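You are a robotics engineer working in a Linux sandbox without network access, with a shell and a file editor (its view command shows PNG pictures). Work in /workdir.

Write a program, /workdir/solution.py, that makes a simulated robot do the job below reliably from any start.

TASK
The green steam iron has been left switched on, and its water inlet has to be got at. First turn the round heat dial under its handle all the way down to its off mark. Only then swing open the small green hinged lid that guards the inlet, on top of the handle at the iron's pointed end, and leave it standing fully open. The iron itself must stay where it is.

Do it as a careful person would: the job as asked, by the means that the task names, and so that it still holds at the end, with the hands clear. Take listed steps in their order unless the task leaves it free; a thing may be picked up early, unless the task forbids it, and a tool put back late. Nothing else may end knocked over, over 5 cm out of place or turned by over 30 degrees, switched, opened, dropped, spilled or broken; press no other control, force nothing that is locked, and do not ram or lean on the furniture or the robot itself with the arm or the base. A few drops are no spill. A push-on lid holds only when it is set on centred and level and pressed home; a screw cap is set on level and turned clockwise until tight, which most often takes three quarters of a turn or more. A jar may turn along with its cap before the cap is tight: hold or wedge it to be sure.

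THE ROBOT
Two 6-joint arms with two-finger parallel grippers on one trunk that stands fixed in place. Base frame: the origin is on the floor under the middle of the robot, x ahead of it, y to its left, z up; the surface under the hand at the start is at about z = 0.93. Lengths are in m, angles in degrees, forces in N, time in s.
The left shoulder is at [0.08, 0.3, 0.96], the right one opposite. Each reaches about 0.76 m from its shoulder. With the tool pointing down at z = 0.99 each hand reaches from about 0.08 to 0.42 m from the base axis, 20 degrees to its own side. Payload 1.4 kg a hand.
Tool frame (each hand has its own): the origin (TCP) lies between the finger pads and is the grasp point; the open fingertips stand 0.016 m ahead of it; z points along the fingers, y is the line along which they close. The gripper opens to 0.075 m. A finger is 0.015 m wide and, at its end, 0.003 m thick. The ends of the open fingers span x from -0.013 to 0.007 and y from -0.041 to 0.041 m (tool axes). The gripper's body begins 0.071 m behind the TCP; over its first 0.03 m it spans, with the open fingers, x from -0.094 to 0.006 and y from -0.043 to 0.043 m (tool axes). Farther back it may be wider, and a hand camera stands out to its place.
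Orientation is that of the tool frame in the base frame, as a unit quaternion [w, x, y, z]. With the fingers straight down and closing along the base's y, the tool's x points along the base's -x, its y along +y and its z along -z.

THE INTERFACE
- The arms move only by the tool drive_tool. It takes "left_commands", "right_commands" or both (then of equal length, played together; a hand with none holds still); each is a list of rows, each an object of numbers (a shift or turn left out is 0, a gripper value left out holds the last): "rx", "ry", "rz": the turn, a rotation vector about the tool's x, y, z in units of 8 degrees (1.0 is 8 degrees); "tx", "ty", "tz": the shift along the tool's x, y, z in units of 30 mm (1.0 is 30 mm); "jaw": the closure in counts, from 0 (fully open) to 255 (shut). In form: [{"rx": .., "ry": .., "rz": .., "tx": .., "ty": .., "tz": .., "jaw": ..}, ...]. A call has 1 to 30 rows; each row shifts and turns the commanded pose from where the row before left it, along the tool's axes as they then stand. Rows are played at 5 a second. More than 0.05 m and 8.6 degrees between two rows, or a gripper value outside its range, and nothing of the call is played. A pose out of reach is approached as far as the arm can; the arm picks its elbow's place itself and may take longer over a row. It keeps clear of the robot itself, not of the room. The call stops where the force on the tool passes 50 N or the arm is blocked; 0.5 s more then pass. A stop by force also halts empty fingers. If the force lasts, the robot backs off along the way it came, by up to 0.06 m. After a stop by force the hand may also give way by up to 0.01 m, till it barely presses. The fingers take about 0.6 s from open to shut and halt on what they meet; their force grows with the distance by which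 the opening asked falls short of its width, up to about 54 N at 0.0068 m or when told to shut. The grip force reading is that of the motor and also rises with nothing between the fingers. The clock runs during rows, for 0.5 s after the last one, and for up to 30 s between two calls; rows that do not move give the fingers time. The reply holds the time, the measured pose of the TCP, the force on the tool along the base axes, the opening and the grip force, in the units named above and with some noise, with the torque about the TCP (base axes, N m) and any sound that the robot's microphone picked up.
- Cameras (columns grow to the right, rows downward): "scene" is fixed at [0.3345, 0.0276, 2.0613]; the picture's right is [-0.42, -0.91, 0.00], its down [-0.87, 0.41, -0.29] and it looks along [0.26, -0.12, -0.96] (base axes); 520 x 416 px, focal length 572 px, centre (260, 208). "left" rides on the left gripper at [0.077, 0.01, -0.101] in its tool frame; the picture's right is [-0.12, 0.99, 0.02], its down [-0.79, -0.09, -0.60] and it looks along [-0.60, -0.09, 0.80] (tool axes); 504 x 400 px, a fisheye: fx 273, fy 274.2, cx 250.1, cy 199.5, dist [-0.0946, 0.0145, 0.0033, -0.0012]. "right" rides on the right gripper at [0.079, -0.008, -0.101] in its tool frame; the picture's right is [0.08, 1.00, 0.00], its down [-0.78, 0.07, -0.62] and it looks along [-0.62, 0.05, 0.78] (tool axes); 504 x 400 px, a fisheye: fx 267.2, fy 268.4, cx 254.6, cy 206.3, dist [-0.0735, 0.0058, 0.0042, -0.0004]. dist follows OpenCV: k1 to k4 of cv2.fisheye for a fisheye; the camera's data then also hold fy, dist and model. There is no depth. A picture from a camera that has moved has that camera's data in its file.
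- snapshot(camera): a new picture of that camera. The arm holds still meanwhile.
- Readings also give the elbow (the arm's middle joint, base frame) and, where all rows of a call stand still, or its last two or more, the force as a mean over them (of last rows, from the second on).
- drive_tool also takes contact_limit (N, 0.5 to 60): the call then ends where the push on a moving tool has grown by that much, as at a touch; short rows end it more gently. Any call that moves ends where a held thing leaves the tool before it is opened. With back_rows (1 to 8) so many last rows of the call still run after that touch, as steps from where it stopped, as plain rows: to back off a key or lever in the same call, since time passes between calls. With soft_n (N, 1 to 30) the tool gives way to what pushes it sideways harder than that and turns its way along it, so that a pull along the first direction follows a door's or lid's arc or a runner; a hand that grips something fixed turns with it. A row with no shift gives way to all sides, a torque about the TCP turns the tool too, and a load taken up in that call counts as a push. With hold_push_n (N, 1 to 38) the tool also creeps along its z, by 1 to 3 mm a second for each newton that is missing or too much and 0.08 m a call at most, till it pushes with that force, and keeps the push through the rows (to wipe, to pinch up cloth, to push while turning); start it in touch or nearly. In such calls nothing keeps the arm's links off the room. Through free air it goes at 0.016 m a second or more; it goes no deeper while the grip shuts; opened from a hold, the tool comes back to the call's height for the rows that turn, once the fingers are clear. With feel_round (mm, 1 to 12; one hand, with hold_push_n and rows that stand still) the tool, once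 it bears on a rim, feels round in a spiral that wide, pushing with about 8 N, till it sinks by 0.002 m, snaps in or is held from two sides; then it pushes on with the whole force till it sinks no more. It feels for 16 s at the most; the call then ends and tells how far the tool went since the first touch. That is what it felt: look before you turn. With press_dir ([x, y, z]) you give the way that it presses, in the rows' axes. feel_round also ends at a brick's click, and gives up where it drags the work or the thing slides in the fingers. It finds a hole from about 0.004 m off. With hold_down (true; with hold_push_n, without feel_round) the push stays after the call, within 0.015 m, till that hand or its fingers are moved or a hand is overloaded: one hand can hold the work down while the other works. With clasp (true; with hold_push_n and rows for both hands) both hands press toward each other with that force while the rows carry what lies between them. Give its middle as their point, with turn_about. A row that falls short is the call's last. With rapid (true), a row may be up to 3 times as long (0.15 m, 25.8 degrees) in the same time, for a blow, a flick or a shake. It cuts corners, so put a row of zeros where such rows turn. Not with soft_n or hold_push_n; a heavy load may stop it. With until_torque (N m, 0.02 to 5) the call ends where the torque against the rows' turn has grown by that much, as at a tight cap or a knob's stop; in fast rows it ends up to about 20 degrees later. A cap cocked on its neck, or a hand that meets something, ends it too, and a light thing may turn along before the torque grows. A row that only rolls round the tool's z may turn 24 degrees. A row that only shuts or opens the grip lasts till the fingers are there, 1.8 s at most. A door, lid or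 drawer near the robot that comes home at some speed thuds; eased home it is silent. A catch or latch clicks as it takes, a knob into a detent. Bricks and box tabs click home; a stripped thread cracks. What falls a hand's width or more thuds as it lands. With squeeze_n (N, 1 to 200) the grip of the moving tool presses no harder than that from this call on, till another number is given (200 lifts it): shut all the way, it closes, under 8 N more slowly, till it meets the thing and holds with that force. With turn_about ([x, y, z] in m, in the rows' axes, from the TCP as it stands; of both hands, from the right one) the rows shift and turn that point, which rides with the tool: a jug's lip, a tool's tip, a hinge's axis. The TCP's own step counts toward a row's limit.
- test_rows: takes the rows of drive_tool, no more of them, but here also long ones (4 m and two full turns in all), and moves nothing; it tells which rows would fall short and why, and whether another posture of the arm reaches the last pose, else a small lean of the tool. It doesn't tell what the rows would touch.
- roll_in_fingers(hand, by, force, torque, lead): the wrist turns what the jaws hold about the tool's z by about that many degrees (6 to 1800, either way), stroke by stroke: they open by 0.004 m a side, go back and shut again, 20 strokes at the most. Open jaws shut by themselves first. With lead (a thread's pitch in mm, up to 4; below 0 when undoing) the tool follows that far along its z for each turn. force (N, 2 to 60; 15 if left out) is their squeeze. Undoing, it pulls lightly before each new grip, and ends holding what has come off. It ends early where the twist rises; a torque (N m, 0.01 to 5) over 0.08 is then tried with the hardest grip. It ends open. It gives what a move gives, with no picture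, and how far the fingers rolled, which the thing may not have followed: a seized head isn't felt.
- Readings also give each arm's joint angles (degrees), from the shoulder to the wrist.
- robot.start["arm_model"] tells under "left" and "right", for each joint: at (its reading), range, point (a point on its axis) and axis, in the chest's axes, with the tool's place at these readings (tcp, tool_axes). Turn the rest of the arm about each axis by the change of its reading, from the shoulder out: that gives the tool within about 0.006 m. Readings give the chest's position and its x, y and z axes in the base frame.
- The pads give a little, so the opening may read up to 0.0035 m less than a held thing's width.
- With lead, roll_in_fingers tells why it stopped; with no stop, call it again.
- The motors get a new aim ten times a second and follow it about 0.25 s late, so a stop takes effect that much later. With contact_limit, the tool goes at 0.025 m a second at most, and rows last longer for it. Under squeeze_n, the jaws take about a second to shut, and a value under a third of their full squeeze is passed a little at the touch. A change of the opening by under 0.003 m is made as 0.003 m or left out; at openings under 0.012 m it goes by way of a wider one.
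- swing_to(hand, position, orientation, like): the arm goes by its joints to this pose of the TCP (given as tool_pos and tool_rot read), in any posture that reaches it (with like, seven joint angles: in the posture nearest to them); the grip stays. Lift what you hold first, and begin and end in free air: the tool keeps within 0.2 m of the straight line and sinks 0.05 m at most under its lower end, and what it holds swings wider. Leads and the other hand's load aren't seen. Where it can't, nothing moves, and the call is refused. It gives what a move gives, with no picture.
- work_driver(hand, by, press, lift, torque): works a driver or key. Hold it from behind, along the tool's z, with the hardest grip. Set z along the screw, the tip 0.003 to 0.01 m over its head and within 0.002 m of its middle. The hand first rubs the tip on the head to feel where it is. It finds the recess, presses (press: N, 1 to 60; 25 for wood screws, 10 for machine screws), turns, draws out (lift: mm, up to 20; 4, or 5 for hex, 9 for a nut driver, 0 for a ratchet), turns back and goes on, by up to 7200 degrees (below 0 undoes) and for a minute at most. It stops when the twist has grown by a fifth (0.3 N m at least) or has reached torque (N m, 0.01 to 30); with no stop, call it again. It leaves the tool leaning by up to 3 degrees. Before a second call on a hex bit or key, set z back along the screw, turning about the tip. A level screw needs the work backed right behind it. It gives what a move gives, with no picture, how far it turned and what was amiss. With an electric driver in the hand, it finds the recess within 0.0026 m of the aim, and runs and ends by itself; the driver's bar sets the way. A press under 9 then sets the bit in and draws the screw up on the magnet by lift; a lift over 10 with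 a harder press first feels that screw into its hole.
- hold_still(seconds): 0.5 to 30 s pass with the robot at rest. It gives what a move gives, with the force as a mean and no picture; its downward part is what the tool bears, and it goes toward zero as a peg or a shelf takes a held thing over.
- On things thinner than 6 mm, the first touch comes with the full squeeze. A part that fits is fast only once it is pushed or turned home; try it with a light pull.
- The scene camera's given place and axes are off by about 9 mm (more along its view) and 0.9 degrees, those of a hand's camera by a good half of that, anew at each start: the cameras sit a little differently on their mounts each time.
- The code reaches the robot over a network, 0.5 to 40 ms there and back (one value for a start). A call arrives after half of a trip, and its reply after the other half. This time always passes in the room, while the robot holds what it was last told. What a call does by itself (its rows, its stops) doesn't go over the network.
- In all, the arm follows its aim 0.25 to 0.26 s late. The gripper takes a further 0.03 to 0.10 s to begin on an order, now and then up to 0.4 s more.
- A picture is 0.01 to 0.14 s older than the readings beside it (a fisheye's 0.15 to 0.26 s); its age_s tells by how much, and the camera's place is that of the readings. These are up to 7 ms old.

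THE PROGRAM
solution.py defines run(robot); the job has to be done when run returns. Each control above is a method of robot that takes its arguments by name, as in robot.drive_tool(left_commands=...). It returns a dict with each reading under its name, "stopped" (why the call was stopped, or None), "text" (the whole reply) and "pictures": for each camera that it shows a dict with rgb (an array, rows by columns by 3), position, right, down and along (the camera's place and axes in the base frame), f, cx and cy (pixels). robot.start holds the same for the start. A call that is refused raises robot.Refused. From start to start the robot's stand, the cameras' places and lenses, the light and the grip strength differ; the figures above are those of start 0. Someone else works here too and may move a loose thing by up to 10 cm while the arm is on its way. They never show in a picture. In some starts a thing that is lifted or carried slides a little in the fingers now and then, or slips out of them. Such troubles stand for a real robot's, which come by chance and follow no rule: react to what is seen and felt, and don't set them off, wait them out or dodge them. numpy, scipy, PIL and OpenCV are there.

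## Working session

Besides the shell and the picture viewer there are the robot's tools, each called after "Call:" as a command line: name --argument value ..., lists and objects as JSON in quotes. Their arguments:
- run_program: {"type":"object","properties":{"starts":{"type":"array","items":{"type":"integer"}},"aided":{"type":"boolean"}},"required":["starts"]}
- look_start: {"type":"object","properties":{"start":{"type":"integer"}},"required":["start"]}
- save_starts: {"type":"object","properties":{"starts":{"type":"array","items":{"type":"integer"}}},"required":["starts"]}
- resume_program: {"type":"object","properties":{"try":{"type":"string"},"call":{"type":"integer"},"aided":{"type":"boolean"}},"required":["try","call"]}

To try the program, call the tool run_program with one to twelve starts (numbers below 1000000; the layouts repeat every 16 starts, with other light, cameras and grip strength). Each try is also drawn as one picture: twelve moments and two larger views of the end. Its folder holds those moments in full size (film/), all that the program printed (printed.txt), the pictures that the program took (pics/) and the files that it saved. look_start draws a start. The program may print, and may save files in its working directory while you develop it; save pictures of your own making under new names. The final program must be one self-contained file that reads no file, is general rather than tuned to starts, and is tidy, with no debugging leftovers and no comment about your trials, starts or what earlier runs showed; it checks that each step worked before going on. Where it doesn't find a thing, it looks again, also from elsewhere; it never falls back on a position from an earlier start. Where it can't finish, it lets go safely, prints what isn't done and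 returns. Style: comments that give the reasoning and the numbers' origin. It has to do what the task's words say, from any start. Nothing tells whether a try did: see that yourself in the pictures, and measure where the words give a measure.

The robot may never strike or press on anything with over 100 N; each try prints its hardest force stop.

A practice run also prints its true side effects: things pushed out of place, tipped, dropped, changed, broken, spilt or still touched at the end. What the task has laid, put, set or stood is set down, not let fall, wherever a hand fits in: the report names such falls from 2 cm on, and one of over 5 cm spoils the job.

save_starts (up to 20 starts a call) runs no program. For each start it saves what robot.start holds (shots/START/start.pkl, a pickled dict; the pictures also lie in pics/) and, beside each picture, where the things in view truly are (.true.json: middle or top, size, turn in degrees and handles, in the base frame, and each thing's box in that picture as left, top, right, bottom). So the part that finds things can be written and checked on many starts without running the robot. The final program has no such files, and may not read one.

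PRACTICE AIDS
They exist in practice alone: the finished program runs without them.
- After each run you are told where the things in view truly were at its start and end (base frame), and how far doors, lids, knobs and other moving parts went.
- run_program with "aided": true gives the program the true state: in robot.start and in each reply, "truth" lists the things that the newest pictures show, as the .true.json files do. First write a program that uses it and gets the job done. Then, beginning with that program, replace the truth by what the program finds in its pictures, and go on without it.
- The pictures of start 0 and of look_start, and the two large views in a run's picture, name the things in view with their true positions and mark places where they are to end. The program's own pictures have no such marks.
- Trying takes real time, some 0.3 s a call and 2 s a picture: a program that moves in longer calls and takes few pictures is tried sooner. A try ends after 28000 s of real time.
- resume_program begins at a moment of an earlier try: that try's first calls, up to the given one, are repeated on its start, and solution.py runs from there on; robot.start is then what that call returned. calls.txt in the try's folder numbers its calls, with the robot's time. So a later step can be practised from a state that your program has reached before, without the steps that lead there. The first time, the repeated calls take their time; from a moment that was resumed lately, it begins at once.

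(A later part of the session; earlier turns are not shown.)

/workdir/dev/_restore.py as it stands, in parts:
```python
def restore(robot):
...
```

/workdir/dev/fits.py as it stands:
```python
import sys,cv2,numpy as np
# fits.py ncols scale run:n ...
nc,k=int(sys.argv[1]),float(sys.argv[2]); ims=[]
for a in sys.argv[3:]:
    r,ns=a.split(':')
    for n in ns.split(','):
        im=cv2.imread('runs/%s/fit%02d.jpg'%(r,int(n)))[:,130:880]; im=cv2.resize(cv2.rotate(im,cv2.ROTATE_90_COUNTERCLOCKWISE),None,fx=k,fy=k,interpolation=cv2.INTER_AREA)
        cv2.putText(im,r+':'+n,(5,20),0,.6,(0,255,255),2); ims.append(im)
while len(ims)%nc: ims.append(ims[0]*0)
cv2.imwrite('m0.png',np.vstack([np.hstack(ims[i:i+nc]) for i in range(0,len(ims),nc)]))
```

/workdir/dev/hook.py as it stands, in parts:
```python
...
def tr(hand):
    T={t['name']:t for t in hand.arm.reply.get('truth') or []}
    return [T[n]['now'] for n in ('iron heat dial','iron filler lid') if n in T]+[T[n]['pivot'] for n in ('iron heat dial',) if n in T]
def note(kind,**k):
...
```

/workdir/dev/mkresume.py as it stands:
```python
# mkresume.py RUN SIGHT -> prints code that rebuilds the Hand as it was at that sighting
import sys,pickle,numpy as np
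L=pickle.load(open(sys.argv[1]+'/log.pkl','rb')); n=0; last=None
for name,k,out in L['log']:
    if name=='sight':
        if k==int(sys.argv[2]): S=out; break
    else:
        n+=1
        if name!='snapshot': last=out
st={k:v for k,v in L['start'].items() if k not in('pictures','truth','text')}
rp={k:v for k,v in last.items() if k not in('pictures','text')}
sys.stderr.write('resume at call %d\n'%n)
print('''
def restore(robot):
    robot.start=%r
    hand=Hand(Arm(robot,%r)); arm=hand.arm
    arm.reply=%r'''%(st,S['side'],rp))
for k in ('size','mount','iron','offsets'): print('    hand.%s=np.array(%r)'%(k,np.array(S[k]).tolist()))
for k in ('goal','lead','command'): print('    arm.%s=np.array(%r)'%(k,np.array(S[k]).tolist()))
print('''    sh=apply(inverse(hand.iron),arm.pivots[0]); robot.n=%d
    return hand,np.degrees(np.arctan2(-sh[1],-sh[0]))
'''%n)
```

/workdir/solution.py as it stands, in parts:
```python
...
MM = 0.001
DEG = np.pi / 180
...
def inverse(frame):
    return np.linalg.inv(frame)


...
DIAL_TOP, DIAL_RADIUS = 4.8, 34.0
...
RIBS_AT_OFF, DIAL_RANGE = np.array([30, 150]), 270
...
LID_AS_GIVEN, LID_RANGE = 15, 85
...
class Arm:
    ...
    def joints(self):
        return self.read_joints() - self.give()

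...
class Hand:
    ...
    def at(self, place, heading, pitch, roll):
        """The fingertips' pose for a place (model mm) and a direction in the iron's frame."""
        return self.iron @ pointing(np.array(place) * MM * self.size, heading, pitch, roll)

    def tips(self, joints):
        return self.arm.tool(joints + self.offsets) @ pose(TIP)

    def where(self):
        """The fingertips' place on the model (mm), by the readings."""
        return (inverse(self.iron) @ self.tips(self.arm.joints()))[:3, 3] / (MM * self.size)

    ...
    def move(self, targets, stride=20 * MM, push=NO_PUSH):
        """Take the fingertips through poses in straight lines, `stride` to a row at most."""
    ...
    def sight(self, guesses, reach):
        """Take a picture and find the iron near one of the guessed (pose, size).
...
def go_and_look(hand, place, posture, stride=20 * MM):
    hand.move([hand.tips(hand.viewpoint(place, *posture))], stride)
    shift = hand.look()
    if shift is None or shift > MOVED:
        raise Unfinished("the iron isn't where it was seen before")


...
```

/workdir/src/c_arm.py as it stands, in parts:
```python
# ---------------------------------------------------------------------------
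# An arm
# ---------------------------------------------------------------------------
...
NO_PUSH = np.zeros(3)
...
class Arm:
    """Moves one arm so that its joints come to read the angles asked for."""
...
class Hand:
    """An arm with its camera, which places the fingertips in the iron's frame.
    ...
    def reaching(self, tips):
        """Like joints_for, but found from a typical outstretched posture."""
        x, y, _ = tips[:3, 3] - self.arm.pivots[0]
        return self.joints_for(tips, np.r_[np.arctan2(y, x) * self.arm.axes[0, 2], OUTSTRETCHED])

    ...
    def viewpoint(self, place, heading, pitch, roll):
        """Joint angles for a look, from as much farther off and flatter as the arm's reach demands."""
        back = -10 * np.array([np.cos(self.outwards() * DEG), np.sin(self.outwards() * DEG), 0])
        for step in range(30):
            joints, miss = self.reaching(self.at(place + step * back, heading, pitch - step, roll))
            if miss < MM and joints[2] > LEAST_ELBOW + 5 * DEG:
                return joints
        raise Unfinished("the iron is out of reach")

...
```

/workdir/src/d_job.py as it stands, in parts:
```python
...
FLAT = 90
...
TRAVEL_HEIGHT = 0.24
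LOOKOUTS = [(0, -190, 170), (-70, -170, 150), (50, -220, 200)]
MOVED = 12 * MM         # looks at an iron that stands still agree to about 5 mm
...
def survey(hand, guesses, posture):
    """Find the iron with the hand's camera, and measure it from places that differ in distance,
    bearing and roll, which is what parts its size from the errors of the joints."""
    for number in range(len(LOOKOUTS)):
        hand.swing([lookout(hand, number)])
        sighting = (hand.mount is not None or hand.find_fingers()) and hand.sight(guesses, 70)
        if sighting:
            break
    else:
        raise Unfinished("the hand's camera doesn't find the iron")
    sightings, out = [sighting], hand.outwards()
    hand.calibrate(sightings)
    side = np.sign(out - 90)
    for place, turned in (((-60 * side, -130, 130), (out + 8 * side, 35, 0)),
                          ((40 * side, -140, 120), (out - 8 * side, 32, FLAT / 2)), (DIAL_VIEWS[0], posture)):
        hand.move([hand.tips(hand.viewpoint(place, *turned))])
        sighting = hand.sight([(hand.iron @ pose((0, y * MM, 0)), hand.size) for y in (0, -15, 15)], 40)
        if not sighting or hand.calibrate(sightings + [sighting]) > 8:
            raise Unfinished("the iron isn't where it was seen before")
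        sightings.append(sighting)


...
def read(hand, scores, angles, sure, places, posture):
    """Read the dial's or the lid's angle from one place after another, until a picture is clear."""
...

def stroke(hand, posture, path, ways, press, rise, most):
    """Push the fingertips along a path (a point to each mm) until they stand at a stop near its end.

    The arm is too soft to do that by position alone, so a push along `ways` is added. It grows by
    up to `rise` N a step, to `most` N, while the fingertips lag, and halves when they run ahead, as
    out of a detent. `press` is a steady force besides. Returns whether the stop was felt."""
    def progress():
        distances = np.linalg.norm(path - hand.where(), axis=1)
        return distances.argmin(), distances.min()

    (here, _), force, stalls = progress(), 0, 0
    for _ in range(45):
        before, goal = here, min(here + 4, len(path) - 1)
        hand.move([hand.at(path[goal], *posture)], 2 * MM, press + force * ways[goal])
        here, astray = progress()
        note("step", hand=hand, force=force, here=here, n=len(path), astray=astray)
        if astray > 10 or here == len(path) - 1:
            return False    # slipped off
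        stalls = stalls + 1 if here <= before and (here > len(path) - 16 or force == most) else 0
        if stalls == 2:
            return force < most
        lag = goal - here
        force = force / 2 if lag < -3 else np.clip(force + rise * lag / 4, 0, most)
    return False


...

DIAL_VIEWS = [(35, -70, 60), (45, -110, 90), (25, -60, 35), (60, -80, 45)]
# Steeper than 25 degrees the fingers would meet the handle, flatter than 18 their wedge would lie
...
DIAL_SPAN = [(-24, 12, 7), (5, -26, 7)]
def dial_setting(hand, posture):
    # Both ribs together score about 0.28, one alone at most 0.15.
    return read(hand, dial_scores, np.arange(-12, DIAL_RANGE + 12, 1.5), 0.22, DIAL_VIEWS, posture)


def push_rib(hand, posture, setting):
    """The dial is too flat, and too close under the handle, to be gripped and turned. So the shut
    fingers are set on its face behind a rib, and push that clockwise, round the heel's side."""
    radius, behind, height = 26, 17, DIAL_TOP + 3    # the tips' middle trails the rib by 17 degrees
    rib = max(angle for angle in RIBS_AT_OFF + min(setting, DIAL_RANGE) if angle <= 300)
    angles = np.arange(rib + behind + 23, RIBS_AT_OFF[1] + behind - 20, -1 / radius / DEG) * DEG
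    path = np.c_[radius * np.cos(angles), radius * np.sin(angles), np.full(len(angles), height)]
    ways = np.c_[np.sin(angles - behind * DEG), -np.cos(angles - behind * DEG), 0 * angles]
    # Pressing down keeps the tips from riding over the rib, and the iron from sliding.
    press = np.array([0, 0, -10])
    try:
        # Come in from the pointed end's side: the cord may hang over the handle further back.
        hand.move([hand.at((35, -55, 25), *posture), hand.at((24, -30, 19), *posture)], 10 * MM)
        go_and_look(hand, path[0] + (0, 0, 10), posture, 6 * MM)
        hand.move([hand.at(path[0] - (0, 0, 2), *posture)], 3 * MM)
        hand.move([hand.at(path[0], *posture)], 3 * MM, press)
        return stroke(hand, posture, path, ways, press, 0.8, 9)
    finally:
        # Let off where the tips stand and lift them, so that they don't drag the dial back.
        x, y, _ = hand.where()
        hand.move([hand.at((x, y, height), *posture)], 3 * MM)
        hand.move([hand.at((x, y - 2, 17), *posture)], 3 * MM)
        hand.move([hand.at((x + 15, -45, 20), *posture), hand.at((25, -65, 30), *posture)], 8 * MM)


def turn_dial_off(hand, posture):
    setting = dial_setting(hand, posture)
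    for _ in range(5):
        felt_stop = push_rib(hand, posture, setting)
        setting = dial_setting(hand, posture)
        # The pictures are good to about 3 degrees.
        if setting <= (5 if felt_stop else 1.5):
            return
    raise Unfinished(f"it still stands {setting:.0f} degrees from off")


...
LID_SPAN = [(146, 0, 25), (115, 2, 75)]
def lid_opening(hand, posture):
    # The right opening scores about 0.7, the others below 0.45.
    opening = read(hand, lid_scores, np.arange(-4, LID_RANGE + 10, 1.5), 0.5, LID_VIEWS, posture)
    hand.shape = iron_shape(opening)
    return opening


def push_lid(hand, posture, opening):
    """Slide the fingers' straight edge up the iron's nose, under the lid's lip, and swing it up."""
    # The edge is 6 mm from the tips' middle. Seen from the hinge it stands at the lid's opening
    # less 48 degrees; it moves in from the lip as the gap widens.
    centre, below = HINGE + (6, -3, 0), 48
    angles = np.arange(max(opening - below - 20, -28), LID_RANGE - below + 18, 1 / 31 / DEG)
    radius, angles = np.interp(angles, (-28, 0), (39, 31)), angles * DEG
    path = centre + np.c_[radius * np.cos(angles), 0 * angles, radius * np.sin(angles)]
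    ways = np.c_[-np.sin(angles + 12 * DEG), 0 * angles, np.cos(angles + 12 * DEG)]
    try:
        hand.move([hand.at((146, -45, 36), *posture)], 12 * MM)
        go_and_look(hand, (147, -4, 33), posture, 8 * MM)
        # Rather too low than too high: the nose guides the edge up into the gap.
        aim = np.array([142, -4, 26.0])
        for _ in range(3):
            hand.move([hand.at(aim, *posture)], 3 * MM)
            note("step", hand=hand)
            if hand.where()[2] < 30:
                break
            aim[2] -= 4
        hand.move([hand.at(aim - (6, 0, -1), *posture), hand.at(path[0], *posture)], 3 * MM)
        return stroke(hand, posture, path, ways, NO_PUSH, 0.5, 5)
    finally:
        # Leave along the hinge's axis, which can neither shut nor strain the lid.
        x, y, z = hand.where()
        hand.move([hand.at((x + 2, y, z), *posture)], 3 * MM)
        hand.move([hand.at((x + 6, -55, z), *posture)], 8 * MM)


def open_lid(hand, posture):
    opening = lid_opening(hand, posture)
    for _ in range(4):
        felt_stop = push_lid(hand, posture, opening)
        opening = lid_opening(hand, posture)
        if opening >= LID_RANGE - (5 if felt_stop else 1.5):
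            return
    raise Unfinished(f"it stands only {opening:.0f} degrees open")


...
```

```bash
cd /workdir && cat > dev/b.sh <<'E'
#!/bin/bash
# b.sh exp.py [RUN SIGHT]
cd /workdir
if [ -n "$2" ]; then python3 dev/mkresume.py $2 $3 > dev/_restore.py; else echo > dev/_restore.py; fi
cat src/*.py dev/_restore.py $1 dev/hook.py > solution.py
E
cat > dev/x5.py <<'E'
def run(robot):
    hand,out=restore(robot)
    # friction-drag test: how the dial follows the tip over the first few mm, for several postures
    for posture in [(95,23,90),(95,23,75),(95,23,60),(95,29,90),(95,29,75),(95,23,105)]:
        hand.move([hand.at((35,-55,25),*posture),hand.at((24,-30,19),*posture)],10*MM)
        go_and_look(hand,(8,-25,18),posture,6*MM)
        press=np.array([0,0,-10.])
        hand.move([hand.at((8,-25,6),*posture)],3*MM); hand.move([hand.at((8,-25,7.8),*posture)],3*MM,press)
        T=inverse(hand.iron)@hand.tips(hand.arm.joints())
        print(posture,'pitch %.1f xz %.1f'%(-np.arcsin(T[2,2])/DEG,np.arcsin(T[2,0])/DEG),hand.where(),tr(hand)[0],end=' | ')
        sag=hand.arm.sag.copy(); hand.sight([(hand.iron,hand.size)],24); hand.arm.sag=sag
        a0=tr(hand)[0]; x0=hand.where()[0]
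        for f in range(1,9):
            hand.move([hand.at((hand.where()[0]-2,-25,7.8),*posture)],3*MM,press+(-f,0,0))
            print('%d:%.1f/%.1f'%(f,hand.where()[0]-x0,tr(hand)[0]-a0),end=' ')
            if x0-hand.where()[0]>2.5: break
        print()
        x,y,_=hand.where(); hand.move([hand.at((x,y,7.8),*posture)],3*MM); hand.move([hand.at((x,y-2,17),*posture)],3*MM); hand.move([hand.at((x+15,-45,20),*posture)],8*MM)
E
dev/b.sh dev/x5.py runs/012_start10 5
```

```text
resume at call 16
```

Call:
resume_program --try "012_start10" --call 16 --aided true

```text
start 10: the program ran to its end; ended at 146 s after 83 calls; force stops 0; side effects: the hand isn't clear of iron dial; picture: runs/013_start10/film.png
truly, at the start (base frame, m): iron heat dial middle [0.718, -0.054, 0.912], turned to 90.0 degrees (shut 0.0, open 270.0); iron filler lid middle [0.708, -0.153, 0.953], turned to 15.0 degrees (shut 0.0, open 85.0); measuring jug middle [0.521, -0.308, 0.922], turned 132.0 degrees; mobile phone middle [0.61, 0.605, 0.856], turned -104.0 degrees
truly, at the end (base frame, m): iron heat dial middle [0.718, -0.054, 0.912], turned to 89.6 degrees (shut 0.0, open 270.0); iron filler lid middle [0.708, -0.153, 0.953], turned to 14.6 degrees (shut 0.0, open 85.0); iron steam button middle [0.714, -0.089, 0.97], slid to -0.0 (shut 0.0, open 0.004); steam iron middle [0.716, -0.07, 0.912], turned -96.0 degrees; iron spray button middle [0.712, -0.116, 0.964], slid to -0.0 (shut 0.0, open 0.004); measuring jug middle [0.521, -0.308, 0.922], turned 132.0 degrees; mobile phone middle [0.61, 0.605, 0.856], turned -104.0 degrees; flap pocket middle [0.832, -0.418, 0.857], its own corners [[0.75, -0.245, 0.853], [0.646, -0.374, 0.853], [0.877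, -0.577, 0.855], [0.997, -0.427, 0.857]], 100% lying open; iron cord middle [0.916, 0.245, 0.867]; batik panel middle [0.879, -0.429, 0.853], its own corners [[0.739, -0.279, 0.853], [0.696, -0.538, 0.853], [1.025, -0.577, 0.853], [1.063, -0.325, 0.853]], 100% lying open
truly, parts that move: iron heat dial turns from 0 (shut) to 270 (open) degrees: 90 at the start, 89.5 to 90 on the way, 89.6 at the end; iron filler lid turns from 0 (shut) to 85 (open) degrees: 15 at the start, 14.6 to 15 on the way, 14.6 at the end; iron steam button slides from 0 (shut) to 4 (open) mm: -0 at the start, -0 to -0 on the way, -0 at the end; iron spray button slides from 0 (shut) to 4 (open) mm: -0 at the start, -0 to -0 on the way, -0 at the end
(95, 23, 90) pitch 22.8 xz 0.3 [  6.9 -25.    9.1] 90.0 | 1:-2.0/0.0 2:-2.5/0.0 3:-3.0/0.0 
(95, 23, 75) pitch 22.8 xz -13.5 [  6.  -24.6  10.4] 89.9 | 1:-1.7/0.0 2:-2.4/0.0 3:-2.4/0.0 4:-2.7/-0.1 
(95, 23, 60) pitch 22.6 xz -26.9 [  7.1 -23.9  11.8] 89.8 | 1:-1.2/0.0 2:-1.3/0.0 3:-1.6/0.0 4:-1.8/-0.1 5:-2.1/-0.1 6:-2.5/-0.1 
(95, 29, 90) pitch 28.3 xz 0.3 [  6.2 -24.3   9.4] 89.7 | 1:-1.2/0.0 2:-1.6/0.0 3:-1.9/-0.1 4:-1.9/-0.1 5:-2.3/-0.1 6:-2.4/-0.1 7:-2.9/-0.2 
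(95, 29, 75) pitch 28.6 xz -12.9 [  7.3 -23.8  10.8] 89.6 | 1:-1.6/0.0 2:-2.7/0.0 
(95, 23, 105) pitch 22.4 xz 14.0 [  6.9 -24.   11.3] 89.6 | 1:-0.9/0.0 2:-1.5/0.0 3:-1.7/0.0 4:-1.8/0.0 5:-2.2/0.0 6:-2.2/0.0 7:-3.5/0.0
```

```bash
cd /workdir && sed -i 's/press = np.array(\[0, 0, -10\])/press = np.array([0, 0, -PRESS])/; s/^DIAL_SPAN = .*/&\nPRESS = 4/' src/d_job.py && cat > dev/x5.py <<'E'
PRESS=3
def run(robot):
    hand,out=restore(robot)
    push_rib(hand,(95,23,90),90)
    print(''.join(l[2:].rsplit('[',1)[0][:-5]+'\n' for l in open('trace.txt')))
E
dev/b.sh dev/x5.py runs/012_start10 5
```

```text
resume at call 16
```

Call:
resume_program --try "012_start10" --call 16 --aided true

```text
start 10: the program ran to its end; ended at 56 s after 24 calls; force stops 0; side effects: none; picture: runs/014_start10/film.png
truly, at the start (base frame, m): iron heat dial middle [0.718, -0.054, 0.912], turned to 90.0 degrees (shut 0.0, open 270.0); iron filler lid middle [0.708, -0.153, 0.953], turned to 15.0 degrees (shut 0.0, open 85.0); measuring jug middle [0.521, -0.308, 0.922], turned 132.0 degrees; mobile phone middle [0.61, 0.605, 0.856], turned -104.0 degrees
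truly, at the end (base frame, m): iron heat dial middle [0.718, -0.054, 0.912], turned to 89.0 degrees (shut 0.0, open 270.0); iron filler lid middle [0.708, -0.153, 0.953], turned to 14.9 degrees (shut 0.0, open 85.0); iron steam button middle [0.714, -0.089, 0.97], slid to -0.0 (shut 0.0, open 0.004); iron spray button middle [0.712, -0.116, 0.964], slid to -0.0 (shut 0.0, open 0.004); steam iron middle [0.716, -0.07, 0.912], turned -96.0 degrees; measuring jug middle [0.521, -0.308, 0.922], turned 132.0 degrees; mobile phone middle [0.61, 0.605, 0.856], turned -104.0 degrees; flap pocket middle [0.832, -0.418, 0.857], its own corners [[0.75, -0.245, 0.853], [0.646, -0.374, 0.853], [0.877, -0.577, 0.855], [0.997, -0.427, 0.857]], 100% lying open; iron cord middle [0.916, 0.245, 0.867]; batik panel middle [0.879, -0.429, 0.853], its own corners [[0.739, -0.279, 0.853], [0.696, -0.538, 0.853], [1.025, -0.577, 0.853], [1.063, -0.325, 0.853]], 100% lying open
truly, parts that move: iron heat dial turns from 0 (shut) to 270 (open) degrees: 90 at the start, 89 to 90 on the way, 89 at the end; iron filler lid turns from 0 (shut) to 85 (open) degrees: 15 at the start, 14.9 to 15 on the way, 14.9 at the end; iron steam button slides from 0 (shut) to 4 (open) mm: -0 at the start, -0 to -0 on the way, -0 at the end; iron spray button slides from 0 (shut) to 4 (open) mm: -0 at the start, -0 to -0 on the way, -0 at the end
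[s1 c19 0.74] [  2.4 -26.   19.3] 
  f 0.0 3/61 off 1 [  1.7 -25.7   8.8] F [ 4.6 -6.2  4.8] 90.0 
  f 0.4 4/61 off 1 [  0.7 -25.6   8.8] F [ 4.9 -5.5  4.5] 90.0 
  f 1.0 4/61 off 1 [  0.2 -25.3   8.9] F [ 2.5 -3.1  4.7] 90.0 
  f 1.8 5/61 off 1 [ -0.  -25.3   8.8] F [ 3.7 -5.   4.7] 90.0 
  f 2.4 7/61 off 1 [ -2.4 -25.2   8.7] F [ 3.8 -6.2  4.3] 89.9 
  f 2.8 9/61 off 1 [ -4.4 -25.    8.8] F [ 4.1 -5.   4.3] 89.9 
  f 3.2 9/61 off 1 [ -4.8 -24.8   8.5] F [ 7.4 -6.9  5. ] 89.8 
  f 4.0 9/61 off 1 [ -4.6 -24.7   8.6] F [ 8.1 -8.9  5. ] 89.8 
  f 4.8 9/61 off 1 [ -4.5 -24.7   8.5] F [ 8.  -9.9  4.9] 89.7 
  f 5.6 10/61 off 1 [ -5.  -24.8   8.4] F [ 7.2 -6.5  6.7] 89.7 
  f 6.2 10/61 off 1 [ -4.9 -24.7   8.4] F [ 7.  -8.5  4.9] 89.6 
  f 7.0 10/61 off 1 [ -5.  -24.7   8.1] F [  9.3 -12.3   5.6] 89.5 
  f 7.8 10/61 off 1 [ -5.  -24.8   8.3] F [  9.9 -11.8   5.3] 89.4 
  f 8.6 10/61 off 1 [ -5.1 -24.9   8.3] F [ 10.4 -11.    5.7] 89.3 
  f 9.0 10/61 off 1 [ -5.3 -24.8   8.2] F [ 11.2 -12.4   5.7] 89.1 
  f 9.0 10/61 off 1 [ -5.3 -24.8   8.2] F [ 11.8 -12.3   5.9] 89.0
```

```bash
cd /workdir && head -5 runs/012_start9/trace.txt | cut -c1-170; sed -n '51,$p' runs/012_start9/trace.txt | cut -c1-100 | sed 's/ \[0\.[67][0-9]*, .*$//'; cat > /tmp/a.py <<'E'
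exec(open('dev/load.py').read())
class R: pass
for r in sorted(glob.glob('runs/01[012]_start*')):
    L=pickle.load(open(r+'/log.pkl','rb')); ro=R(); ro.start=L['start']
    S=[o for a,k,o in L['log'] if a=='sight']
    if len(S)<5: continue
    o=S[3]; h=Hand(Arm(ro,'right')); h.iron,h.size,h.offsets=o['iron'],o['size'],o['offsets']
    if S[4]['side']=='right': o=S[4]; h.iron,h.size,h.offsets=o['iron'],o['size'],o['offsets']
    print(r[5:].ljust(12),h.offsets[1:]/DEG,*[(hd,p,int(h.reaching(h.at(DIAL_SPAN[0],hd,p,90))[0][2]/DEG)) for hd,p in ((95,23),(101,23),(101,19),(108,19))],'lid',[int(min(h.reaching(h.at(pl,hd,15,90))[0][2] for pl in LID_SPAN)/DEG) for hd in (70,86)])
E
python /tmp/a.py
```

```text
  scene {'share': 0.836}
  [s1 c8 0.72] [  14.1 -156.    89.4]   calib size 0.952 off [-0.  -0.2 -0.4 -2.8 -0.2  1.3] iron [756.5  43.6 881.1] hd -92.7 tilt [ 0.1 -0.1] misfit [0.4]
  [s2 c10 0.63] [ -48.7 -148.7  126.7]   calib size 0.839 off [-0.   0.1  0.3 -3.8 -1.   1. ] iron [724.2  39.5 888.6] hd -91.8 tilt [-0.3 -0.1] misfit [2.7 3.7]
  [s3 c12 0.72] [  42.2 -140.1  112.9]   calib size 0.850 off [-0.   0.1  0.6 -4.4 -1.4  0.6] iron [727.9  42.8 886.4] hd -91.3 tilt [-0.3 -0. ] misfit [2.4 3.8 1. ]
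  [s4 c14 0.73] [ 35.7 -70.2  64.3]   calib size 0.864 off [-0.   0.2  0.8 -4.5 -1.8  0.6] iron [730.6  46.  882.7] hd -91.1 tilt [-0.4 -0.1] misfit [2.3 3.9 0.9 1.2]
    f 1.2 6/45 off 4 [133.7  -5.1  42. ] F [ 2.8  3.8 -2.7] 0.0 28.3
    f 1.2 12/45 off 5 [132.8  -4.6  50.1] F [ 4.7  6.7 -3.4] 0.0 42.2
    f 1.0 16/45 off 1 [127.7  -2.1  52.4] F [ 4.6  5.7 -2.5] 0.0 49.9
    f 1.0 18/45 off 1 [127.7  -2.2  54. ] F [ 3.7  5.  -3.4] 0.0 52.8
    f 1.2 21/45 off 1 [126.2  -2.   56.9] F [ 4.8  6.9 -2.5] 0.0 60.2
    f 1.4 27/45 off 3 [122.7  -0.5  62. ] F [ 3.7  4.9 -2.8] 0.0 75.4
    f 1.1 32/45 off 5 [118.3  -2.1  64.7] F [ 5.8  7.3 -2.9] 0.0 85.0
    f 1.0 32/45 off 6 [117.  -3.  64.] F [ 3.7  3.3 -2.5] 0.0 85.0
    f 1.5 32/45 off 7 [116.6  -3.   63.9] F [ 4.9  7.2 -1.6] 0.0 85.0
  [s15 c91 0.70] [117.3 -63.1  47.5] step [ 1.4 -0.2  0.1] -0.5
  read {'angle': 84.5, 'score': 0.619, 'truth': [0.0, 85.0]}
010_start0   [ 0.16 -0.21 -3.08 -1.55 -3.37] (95, 23, 58) (101, 23, 60) (101, 19, 66) (108, 19, 67) lid [77, 86]
010_start1   [-0.02  0.17 -0.15  0.05 -1.33] (95, 23, 50) (101, 23, 54) (101, 19, 59) (108, 19, 61) lid [74, 87]
011_start2   [-0.03 -0.13 -1.88  0.22  3.08] (95, 23, 43) (101, 23, 44) (101, 19, 51) (108, 19, 50) lid [67, 75]
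011_start3   [ 0.2  -0.52  2.9   0.37 -1.26] (95, 23, 69) (101, 23, 71) (101, 19, 75) (108, 19, 75) lid [85, 93]
011_start4   [ 0.02 -0.21  1.38  1.32  1.2 ] (95, 23, 74) (101, 23, 75) (101, 19, 78) (108, 19, 79) lid [91, 99]
011_start5   [ 0.13  0.01  1.33 -0.1   1.17] (95, 23, 45) (101, 23, 47) (101, 19, 52) (108, 19, 52) lid [70, 79]
011_start6   [ 0.24 -0.49 -1.21 -0.82 -2.3 ] (95, 23, 70) (101, 23, 71) (101, 19, 76) (108, 19, 75) lid [85, 91]
011_start8   [ 0.31 -0.63  4.71 -0.69  0.59] (95, 23, 69) (101, 23, 71) (101, 19, 75) (108, 19, 76) lid [86, 95]
012_start10  [ 0.18 -0.15  0.46 -0.35 -2.25] (95, 23, 63) (101, 23, 64) (101, 19, 68) (108, 19, 68) lid [82, 89]
012_start11  [ 0.64 -0.52  3.16 -1.9  -4.2 ] (95, 23, 33) (101, 23, 37) (101, 19, 47) (108, 19, 47) lid [62, 74]
012_start12  [ 0.09 -0.23  0.53  0.95 -3.73] (95, 23, 73) (101, 23, 74) (101, 19, 78) (108, 19, 78) lid [90, 98]
012_start13  [ 0.25 -0.01  0.41 -1.36 -0.26] (95, 23, 38) (101, 23, 39) (101, 19, 48) (108, 19, 47) lid [63, 71]
012_start14  [ 0.15  0.03  2.61 -2.05 -0.82] (95, 23, 59) (101, 23, 61) (101, 19, 67) (108, 19, 67) lid [78, 87]
012_start15  [ 0.19 -0.23  0.65  0.28  0.11] (95, 23, 48) (101, 23, 49) (101, 19, 56) (108, 19, 55) lid [68, 75]
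012_start16  [ 0.   -0.13 -2.72 -1.41 -2.98] (95, 23, 58) (101, 23, 61) (101, 19, 66) (108, 19, 67) lid [77, 86]
012_start7   [-0.26  1.07  2.08  1.06 -2.78] (95, 23, 107) (101, 23, 106) (101, 19, 110) (108, 19, 108) lid [111, 111]
012_start9   [ 0.14  0.63 -4.42 -1.36  0.6 ] (95, 23, 20) (101, 23, 27) (101, 19, 36) (108, 19, 37) lid [59, 72]
```

```bash
cd /workdir && python dev/fits.py 2 0.65 012_start9:1,2,11,14 && echo ok
```

```text
ok
```

View /workdir/m0.png

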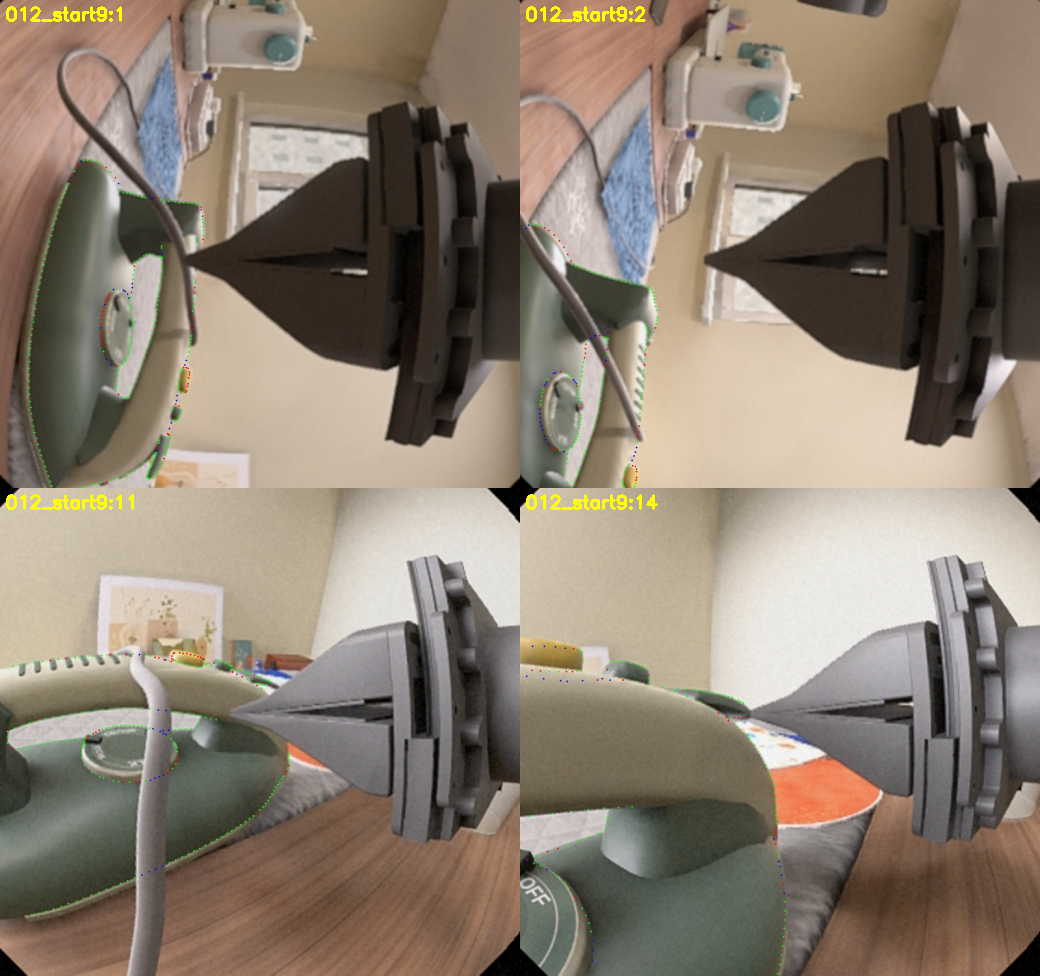

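```bash
cd /workdir && python - <<'E'
p='src/c_arm.py'; s=open(p).read()
s=s.replace("heading, pitch - step, roll))","heading, pitch - 1.5 * step, roll))")
open(p,'w').write(s)
p='src/d_job.py'; s=open(p).read()
s=s.replace("\nPRESS = 4","")
s=s.replace("LOOKOUTS = [(0, -190, 170), (-70, -170, 150), (50, -220, 200)]","LOOKOUTS = [(0, -190, 170), (-50, -170, 150), (50, -210, 160)]")
s=s.replace("""(((-60 * side, -130, 130), (out + 8 * side, 35, 0)),
                          ((40 * side, -140, 120), (out - 8 * side, 32, FLAT / 2)), (DIAL_VIEWS[0], posture))""","""(((-40 * side, -135, 100), (out - 12 * side, 40, 0)),
                          ((40 * side, -140, 110), (out, 32, FLAT / 2)), (DIAL_VIEWS[0], posture))""")
old=s[s.index("def stroke("):s.index("# ---------------------------------------------------------------------------\n# The two steps")]
new='''def stroke(hand, posture, path, push, rise, most):
    """Push the fingertips along a path (a point to each mm) until they stand at a stop near its end.

    The arm is too soft to do that by position alone, so a force is added, which push(force, point
    number) turns into a vector. It grows by up to `rise` N a step, to `most` N, while the tips lag,
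    and halves when they run ahead. Returns whether the stop was felt."""
    def progress():
        distances = np.linalg.norm(path - hand.where(), axis=1)
        return distances.argmin(), distances.min()

    (here, _), force, stalls = progress(), 0, 0
    for _ in range(60):
        before, goal = here, min(here + 4, len(path) - 1)
        hand.move([hand.at(path[goal], *posture)], 2 * MM, push(force, goal))
        here, astray = progress()
        note("step", hand=hand, force=force, here=here, n=len(path), astray=astray)
        if astray > 10 or here == len(path) - 1:
            return False    # slipped off
        stalls = stalls + 1 if here <= before and (here > len(path) - 16 or force == most) else 0
        if stalls == 2:
            return force < most
        lag = goal - here
        force = force / 2 if lag < -3 else np.clip(force + rise * lag / 4, 0, most)
    return False


'''
s=s.replace(old,new)
old=s[s.index("    radius, behind, height = 26"):s.index("    try:\n        # Come in from")]
new='''    radius, behind, height = 27, 17, DIAL_TOP + 3    # the tips' middle trails the rib by 17 degrees
    rib = max(angle for angle in RIBS_AT_OFF + min(setting, DIAL_RANGE) if angle <= 300)
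    angles = np.arange(rib + behind + 23, RIBS_AT_OFF[1] + behind - 20, -1 / radius / DEG) * DEG
    spokes = np.c_[np.cos(angles), np.sin(angles), 0 * angles]
    path = radius * spokes + (0, 0, height)

    def push(force, number):
        # Pressing down harder than along keeps the tips from riding over the rib, and the iron
        # from sliding. Rolling on the rib draws them inwards, so they are steered back.
        steer = 0.6 * (radius - np.linalg.norm(hand.where()[:2]))
        return force * np.cross(spokes[number], (0, 0, 1)) + steer * spokes[number] - (0, 0, 7 + force)

'''
s=s.replace(old,new)
s=s.replace("hand.move([hand.at(path[0], *posture)], 3 * MM, press)\n        return stroke(hand, posture, path, ways, press, 0.8, 9)","hand.move([hand.at(path[0], *posture)], 3 * MM, push(0, 0) * (0, 0, 1))\n        return stroke(hand, posture, path, push, 1, 16)")
s=s.replace("stroke(hand, posture, path, ways, NO_PUSH, 0.5, 5)","stroke(hand, posture, path, lambda force, number: force * ways[number], 0.5, 5)")
s=s.replace('''        felt_stop = push_rib(hand, posture, setting)
        setting = dial_setting(hand, posture)
        # The pictures are good to about 3 degrees.
        if setting <= (5 if felt_stop else 1.5):
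            return''','''        before, felt_stop = setting, push_rib(hand, posture, setting)
        setting = dial_setting(hand, posture)
        if setting <= READ_ERROR and (felt_stop or before <= READ_ERROR):
            return''')
s=s.replace('''        felt_stop = push_lid(hand, posture, opening)
        opening = lid_opening(hand, posture)
        if opening >= LID_RANGE - (5 if felt_stop else 1.5):
            return''','''        before, felt_stop = opening, push_lid(hand, posture, opening)
        opening = lid_opening(hand, posture)
        if opening >= LID_RANGE - READ_ERROR and (felt_stop or before >= LID_RANGE - READ_ERROR):
            return''')
s=s.replace("DIAL_VIEWS = [(35,","# Pictures give the dial's and the lid's angle only to a few degrees. So a step is done when its\n# end is seen and, besides, the stop was felt or a further push has changed nothing.\nREAD_ERROR = 5\n\nDIAL_VIEWS = [(35,")
open(p,'w').write(s)
E
python dev/t_paths.py 1 | tail -14; cat src/*.py dev/hook.py > solution.py
```

```text
6 r drift 1 [-49. -17.  58.  84.  79.  -7.] min z tip 190 cam 199 look [ -12. -220.  190.] pitch 40 jug gap 132 230
7 r drift 3 [-0.  1. 34. 75. 90. -0.] min z tip 242 cam 245 look [  -6. -235.  242.] pitch 39 jug gap nan nan
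8 r drift 1 [-47. -15.  58.  87.  82.  -7.] min z tip 197 cam 201 look [  25. -206.  197.] pitch 39 jug gap nan nan
9 r drift 0 [ -1. -24. 112.  62.  90.  -0.] min z tip 67 cam 79 look [  11. -123.   67.] pitch 42 jug gap 65 102
10 r drift 1 [ -1. -16.  86.  80.  90.  -0.] min z tip 123 cam 135 look [   5. -140.  123.] pitch 42 jug gap 104 139
11 r drift 1 [-49. -14.  53.  87.  79.  -8.] min z tip 192 cam 185 look [  17. -246.  192.] pitch 34 jug gap 151 188
12 r drift 1 [-0. -0. 79. 71. 90.  0.] min z tip 107 cam 119 look [ -13. -173.  107.] pitch 42 jug gap nan nan
13 r drift 2 [-22. -17.  60.  82.  85.  -4.] min z tip 185 cam 186 look [  20. -234.  185.] pitch 37 jug gap 148 196
14 r drift 1 [-50. -17.  59.  84.  79.  -8.] min z tip 201 cam 201 look [  22. -222.  201.] pitch 37 jug gap 170 210
15 r drift 1 [-49. -13.  47.  87.  79.  -7.] min z tip 206 cam 195 look [  24. -251.  206.] pitch 33 jug gap 160 198
16 r drift 1 [-48. -15.  58.  87.  81.  -7.] min z tip 172 cam 172 look [   5. -194.  172.] pitch 37 jug gap 122 162
17 r drift 1 [-0.  1. 74. 74. 90.  0.] min z tip 112 cam 124 look [   4. -173.  112.] pitch 42 jug gap nan nan
18 r drift 2 [  1. -16.  61.  85.  90.   0.] min z tip 185 cam 182 look [   4. -210.  185.] pitch 36 jug gap 159 240
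19 r drift 1 [-47. -15.  57.  87.  82.  -7.] min z tip 202 cam 206 look [  22. -199.  202.] pitch 39 jug gap 144 201
```

Call:
run_program --starts '[10,9,26,42,25]' --aided true

```text
start 10: the program ran to its end; ended at 118 s after 77 calls; force stops 0; side effects: none; picture: runs/015_start10/film.png
truly, at the start (base frame, m): iron heat dial middle [0.718, -0.054, 0.912], turned to 90.0 degrees (shut 0.0, open 270.0); iron filler lid middle [0.708, -0.153, 0.953], turned to 15.0 degrees (shut 0.0, open 85.0); measuring jug middle [0.521, -0.308, 0.922], turned 132.0 degrees; mobile phone middle [0.61, 0.605, 0.856], turned -104.0 degrees
truly, at the end (base frame, m): iron heat dial middle [0.718, -0.054, 0.912], turned to 0.0 degrees (shut 0.0, open 270.0); iron filler lid middle [0.709, -0.146, 0.973], turned to 85.0 degrees (shut 0.0, open 85.0); measuring jug middle [0.521, -0.308, 0.922], turned 132.0 degrees; mobile phone middle [0.61, 0.605, 0.856], turned -104.0 degrees
truly, parts that move: iron heat dial turns from 0 (shut) to 270 (open) degrees: 90 at the start, -0 to 90 on the way, 0 at the end; iron filler lid turns from 0 (shut) to 85 (open) degrees: 15 at the start, 14.8 to 85 on the way, 85 at the end; iron steam button slides from 0 (shut) to 4 (open) mm: -0 at the start, -0 to -0 on the way, -0 at the end; iron spray button slides from 0 (shut) to 4 (open) mm: -0 at the start, -0 to -0 on the way, -0 at the end
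The dial is off and the lid stands fully open.

start 9: the program ran to its end; ended at 150 s after 97 calls; force stops 0; side effects: none; picture: runs/015_start9/film.png
truly, at the start (base frame, m): iron heat dial middle [0.722, 0.036, 0.886], turned to 90.0 degrees (shut 0.0, open 270.0); iron filler lid middle [0.719, -0.062, 0.926], turned to 15.0 degrees (shut 0.0, open 85.0); measuring jug middle [0.548, -0.244, 0.896], turned 61.0 degrees; mobile phone middle [0.548, 0.602, 0.832], turned -125.0 degrees; steam iron middle [0.722, 0.02, 0.886], turned -92.0 degrees; iron cord middle [0.838, 0.286, 0.865]; iron steam button middle [0.721, 0.001, 0.943], slid to -0.0 (shut 0.0, open 0.004)
truly, at the end (base frame, m): iron heat dial middle [0.723, 0.035, 0.886], turned to 0.0 degrees (shut 0.0, open 270.0); iron filler lid middle [0.719, -0.055, 0.946], turned to 85.0 degrees (shut 0.0, open 85.0); measuring jug middle [0.548, -0.244, 0.896], turned 61.0 degrees; mobile phone middle [0.548, 0.602, 0.832], turned -125.0 degrees
truly, parts that move: iron heat dial turns from 0 (shut) to 270 (open) degrees: 90 at the start, -0 to 90 on the way, 0 at the end; iron filler lid turns from 0 (shut) to 85 (open) degrees: 15 at the start, 14.8 to 85 on the way, 85 at the end; iron steam button slides from 0 (shut) to 4 (open) mm: -0 at the start, -0 to -0 on the way, -0 at the end; iron spray button slides from 0 (shut) to 4 (open) mm: -0 at the start, -0 to -0 on the way, -0 at the end
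The dial is off and the lid stands fully open.

start 26: the program ran to its end; ended at 162 s after 104 calls; force stops 0; side effects: none; picture: runs/015_start26/film.png
truly, at the start (base frame, m): iron heat dial middle [0.718, -0.054, 0.912], turned to 90.0 degrees (shut 0.0, open 270.0); iron filler lid middle [0.708, -0.153, 0.953], turned to 15.0 degrees (shut 0.0, open 85.0); measuring jug middle [0.521, -0.308, 0.922], turned 132.0 degrees; mobile phone middle [0.61, 0.605, 0.856], turned -104.0 degrees
truly, at the end (base frame, m): iron heat dial middle [0.72, -0.055, 0.912], turned to 2.0 degrees (shut 0.0, open 270.0); iron filler lid middle [0.711, -0.146, 0.973], turned to 85.0 degrees (shut 0.0, open 85.0); measuring jug middle [0.521, -0.308, 0.922], turned 132.0 degrees; mobile phone middle [0.61, 0.605, 0.856], turned -104.0 degrees
truly, parts that move: iron heat dial turns from 0 (shut) to 270 (open) degrees: 90 at the start, -0 to 90 on the way, 2 at the end; iron filler lid turns from 0 (shut) to 85 (open) degrees: 15 at the start, 14.7 to 85 on the way, 85 at the end; iron steam button slides from 0 (shut) to 4 (open) mm: -0 at the start, -0 to -0 on the way, -0 at the end; iron spray button slides from 0 (shut) to 4 (open) mm: -0 at the start, -0 to -0 on the way, -0 at the end
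TROUBLE {'why': 'the arm met something on its way'}
The dial is off and the lid stands fully open.

start 42: the program ran to its end; ended at 110 s after 73 calls; force stops 0; side effects: none; picture: runs/015_start42/film.png
truly, at the start (base frame, m): iron heat dial middle [0.718, -0.054, 0.912], turned to 90.0 degrees (shut 0.0, open 270.0); iron filler lid middle [0.708, -0.153, 0.953], turned to 15.0 degrees (shut 0.0, open 85.0); measuring jug middle [0.521, -0.308, 0.922], turned 132.0 degrees; mobile phone middle [0.61, 0.605, 0.856], turned -104.0 degrees
truly, at the end (base frame, m): iron heat dial middle [0.718, -0.054, 0.912], turned to 0.0 degrees (shut 0.0, open 270.0); iron filler lid middle [0.709, -0.146, 0.973], turned to 85.0 degrees (shut 0.0, open 85.0); measuring jug middle [0.521, -0.308, 0.922], turned 132.0 degrees; mobile phone middle [0.61, 0.605, 0.856], turned -104.0 degrees
truly, parts that move: iron heat dial turns from 0 (shut) to 270 (open) degrees: 90 at the start, -0 to 90 on the way, 0 at the end; iron filler lid turns from 0 (shut) to 85 (open) degrees: 15 at the start, 14.8 to 85 on the way, 85 at the end; iron steam button slides from 0 (shut) to 4 (open) mm: -0 at the start, -0 to -0 on the way, -0 at the end; iron spray button slides from 0 (shut) to 4 (open) mm: -0 at the start, -0 to -0 on the way, -0 at the end
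The dial is off and the lid stands fully open.

start 25: the program ran to its end; ended at 324 s after 189 calls; force stops 0; side effects: none; picture: runs/015_start25/film.png
truly, at the start (base frame, m): iron heat dial middle [0.722, 0.036, 0.886], turned to 90.0 degrees (shut 0.0, open 270.0); iron filler lid middle [0.719, -0.062, 0.926], turned to 15.0 degrees (shut 0.0, open 85.0); measuring jug middle [0.548, -0.244, 0.896], turned 61.0 degrees; mobile phone middle [0.548, 0.602, 0.832], turned -125.0 degrees; steam iron middle [0.722, 0.02, 0.886], turned -92.0 degrees; iron cord middle [0.838, 0.286, 0.865]; iron steam button middle [0.721, 0.001, 0.943], slid to -0.0 (shut 0.0, open 0.004)
truly, at the end (base frame, m): iron heat dial middle [0.761, 0.029, 0.886], turned to 0.0 degrees (shut 0.0, open 270.0); iron filler lid middle [0.75, -0.067, 0.926], turned to 14.5 degrees (shut 0.0, open 85.0); measuring jug middle [0.548, -0.244, 0.896], turned 61.0 degrees; mobile phone middle [0.548, 0.602, 0.832], turned -125.0 degrees
truly, parts that move: iron heat dial turns from 0 (shut) to 270 (open) degrees: 90 at the start, -0 to 90 on the way, 0 at the end; iron filler lid turns from 0 (shut) to 85 (open) degrees: 15 at the start, 14.5 to 15 on the way, 14.5 at the end; iron steam button slides from 0 (shut) to 4 (open) mm: -0 at the start, -0 to -0 on the way, -0 at the end; iron spray button slides from 0 (shut) to 4 (open) mm: -0 at the start, -0 to -0 on the way, -0 at the end
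TROUBLE {'why': 'it still stands 81 degrees from off'}
TROUBLE {'why': "the iron isn't where it was seen before"}
TROUBLE {'why': "the iron isn't where it was seen before"}
The dial isn't off, so the lid was left alone: the iron isn't where it was seen before.
```

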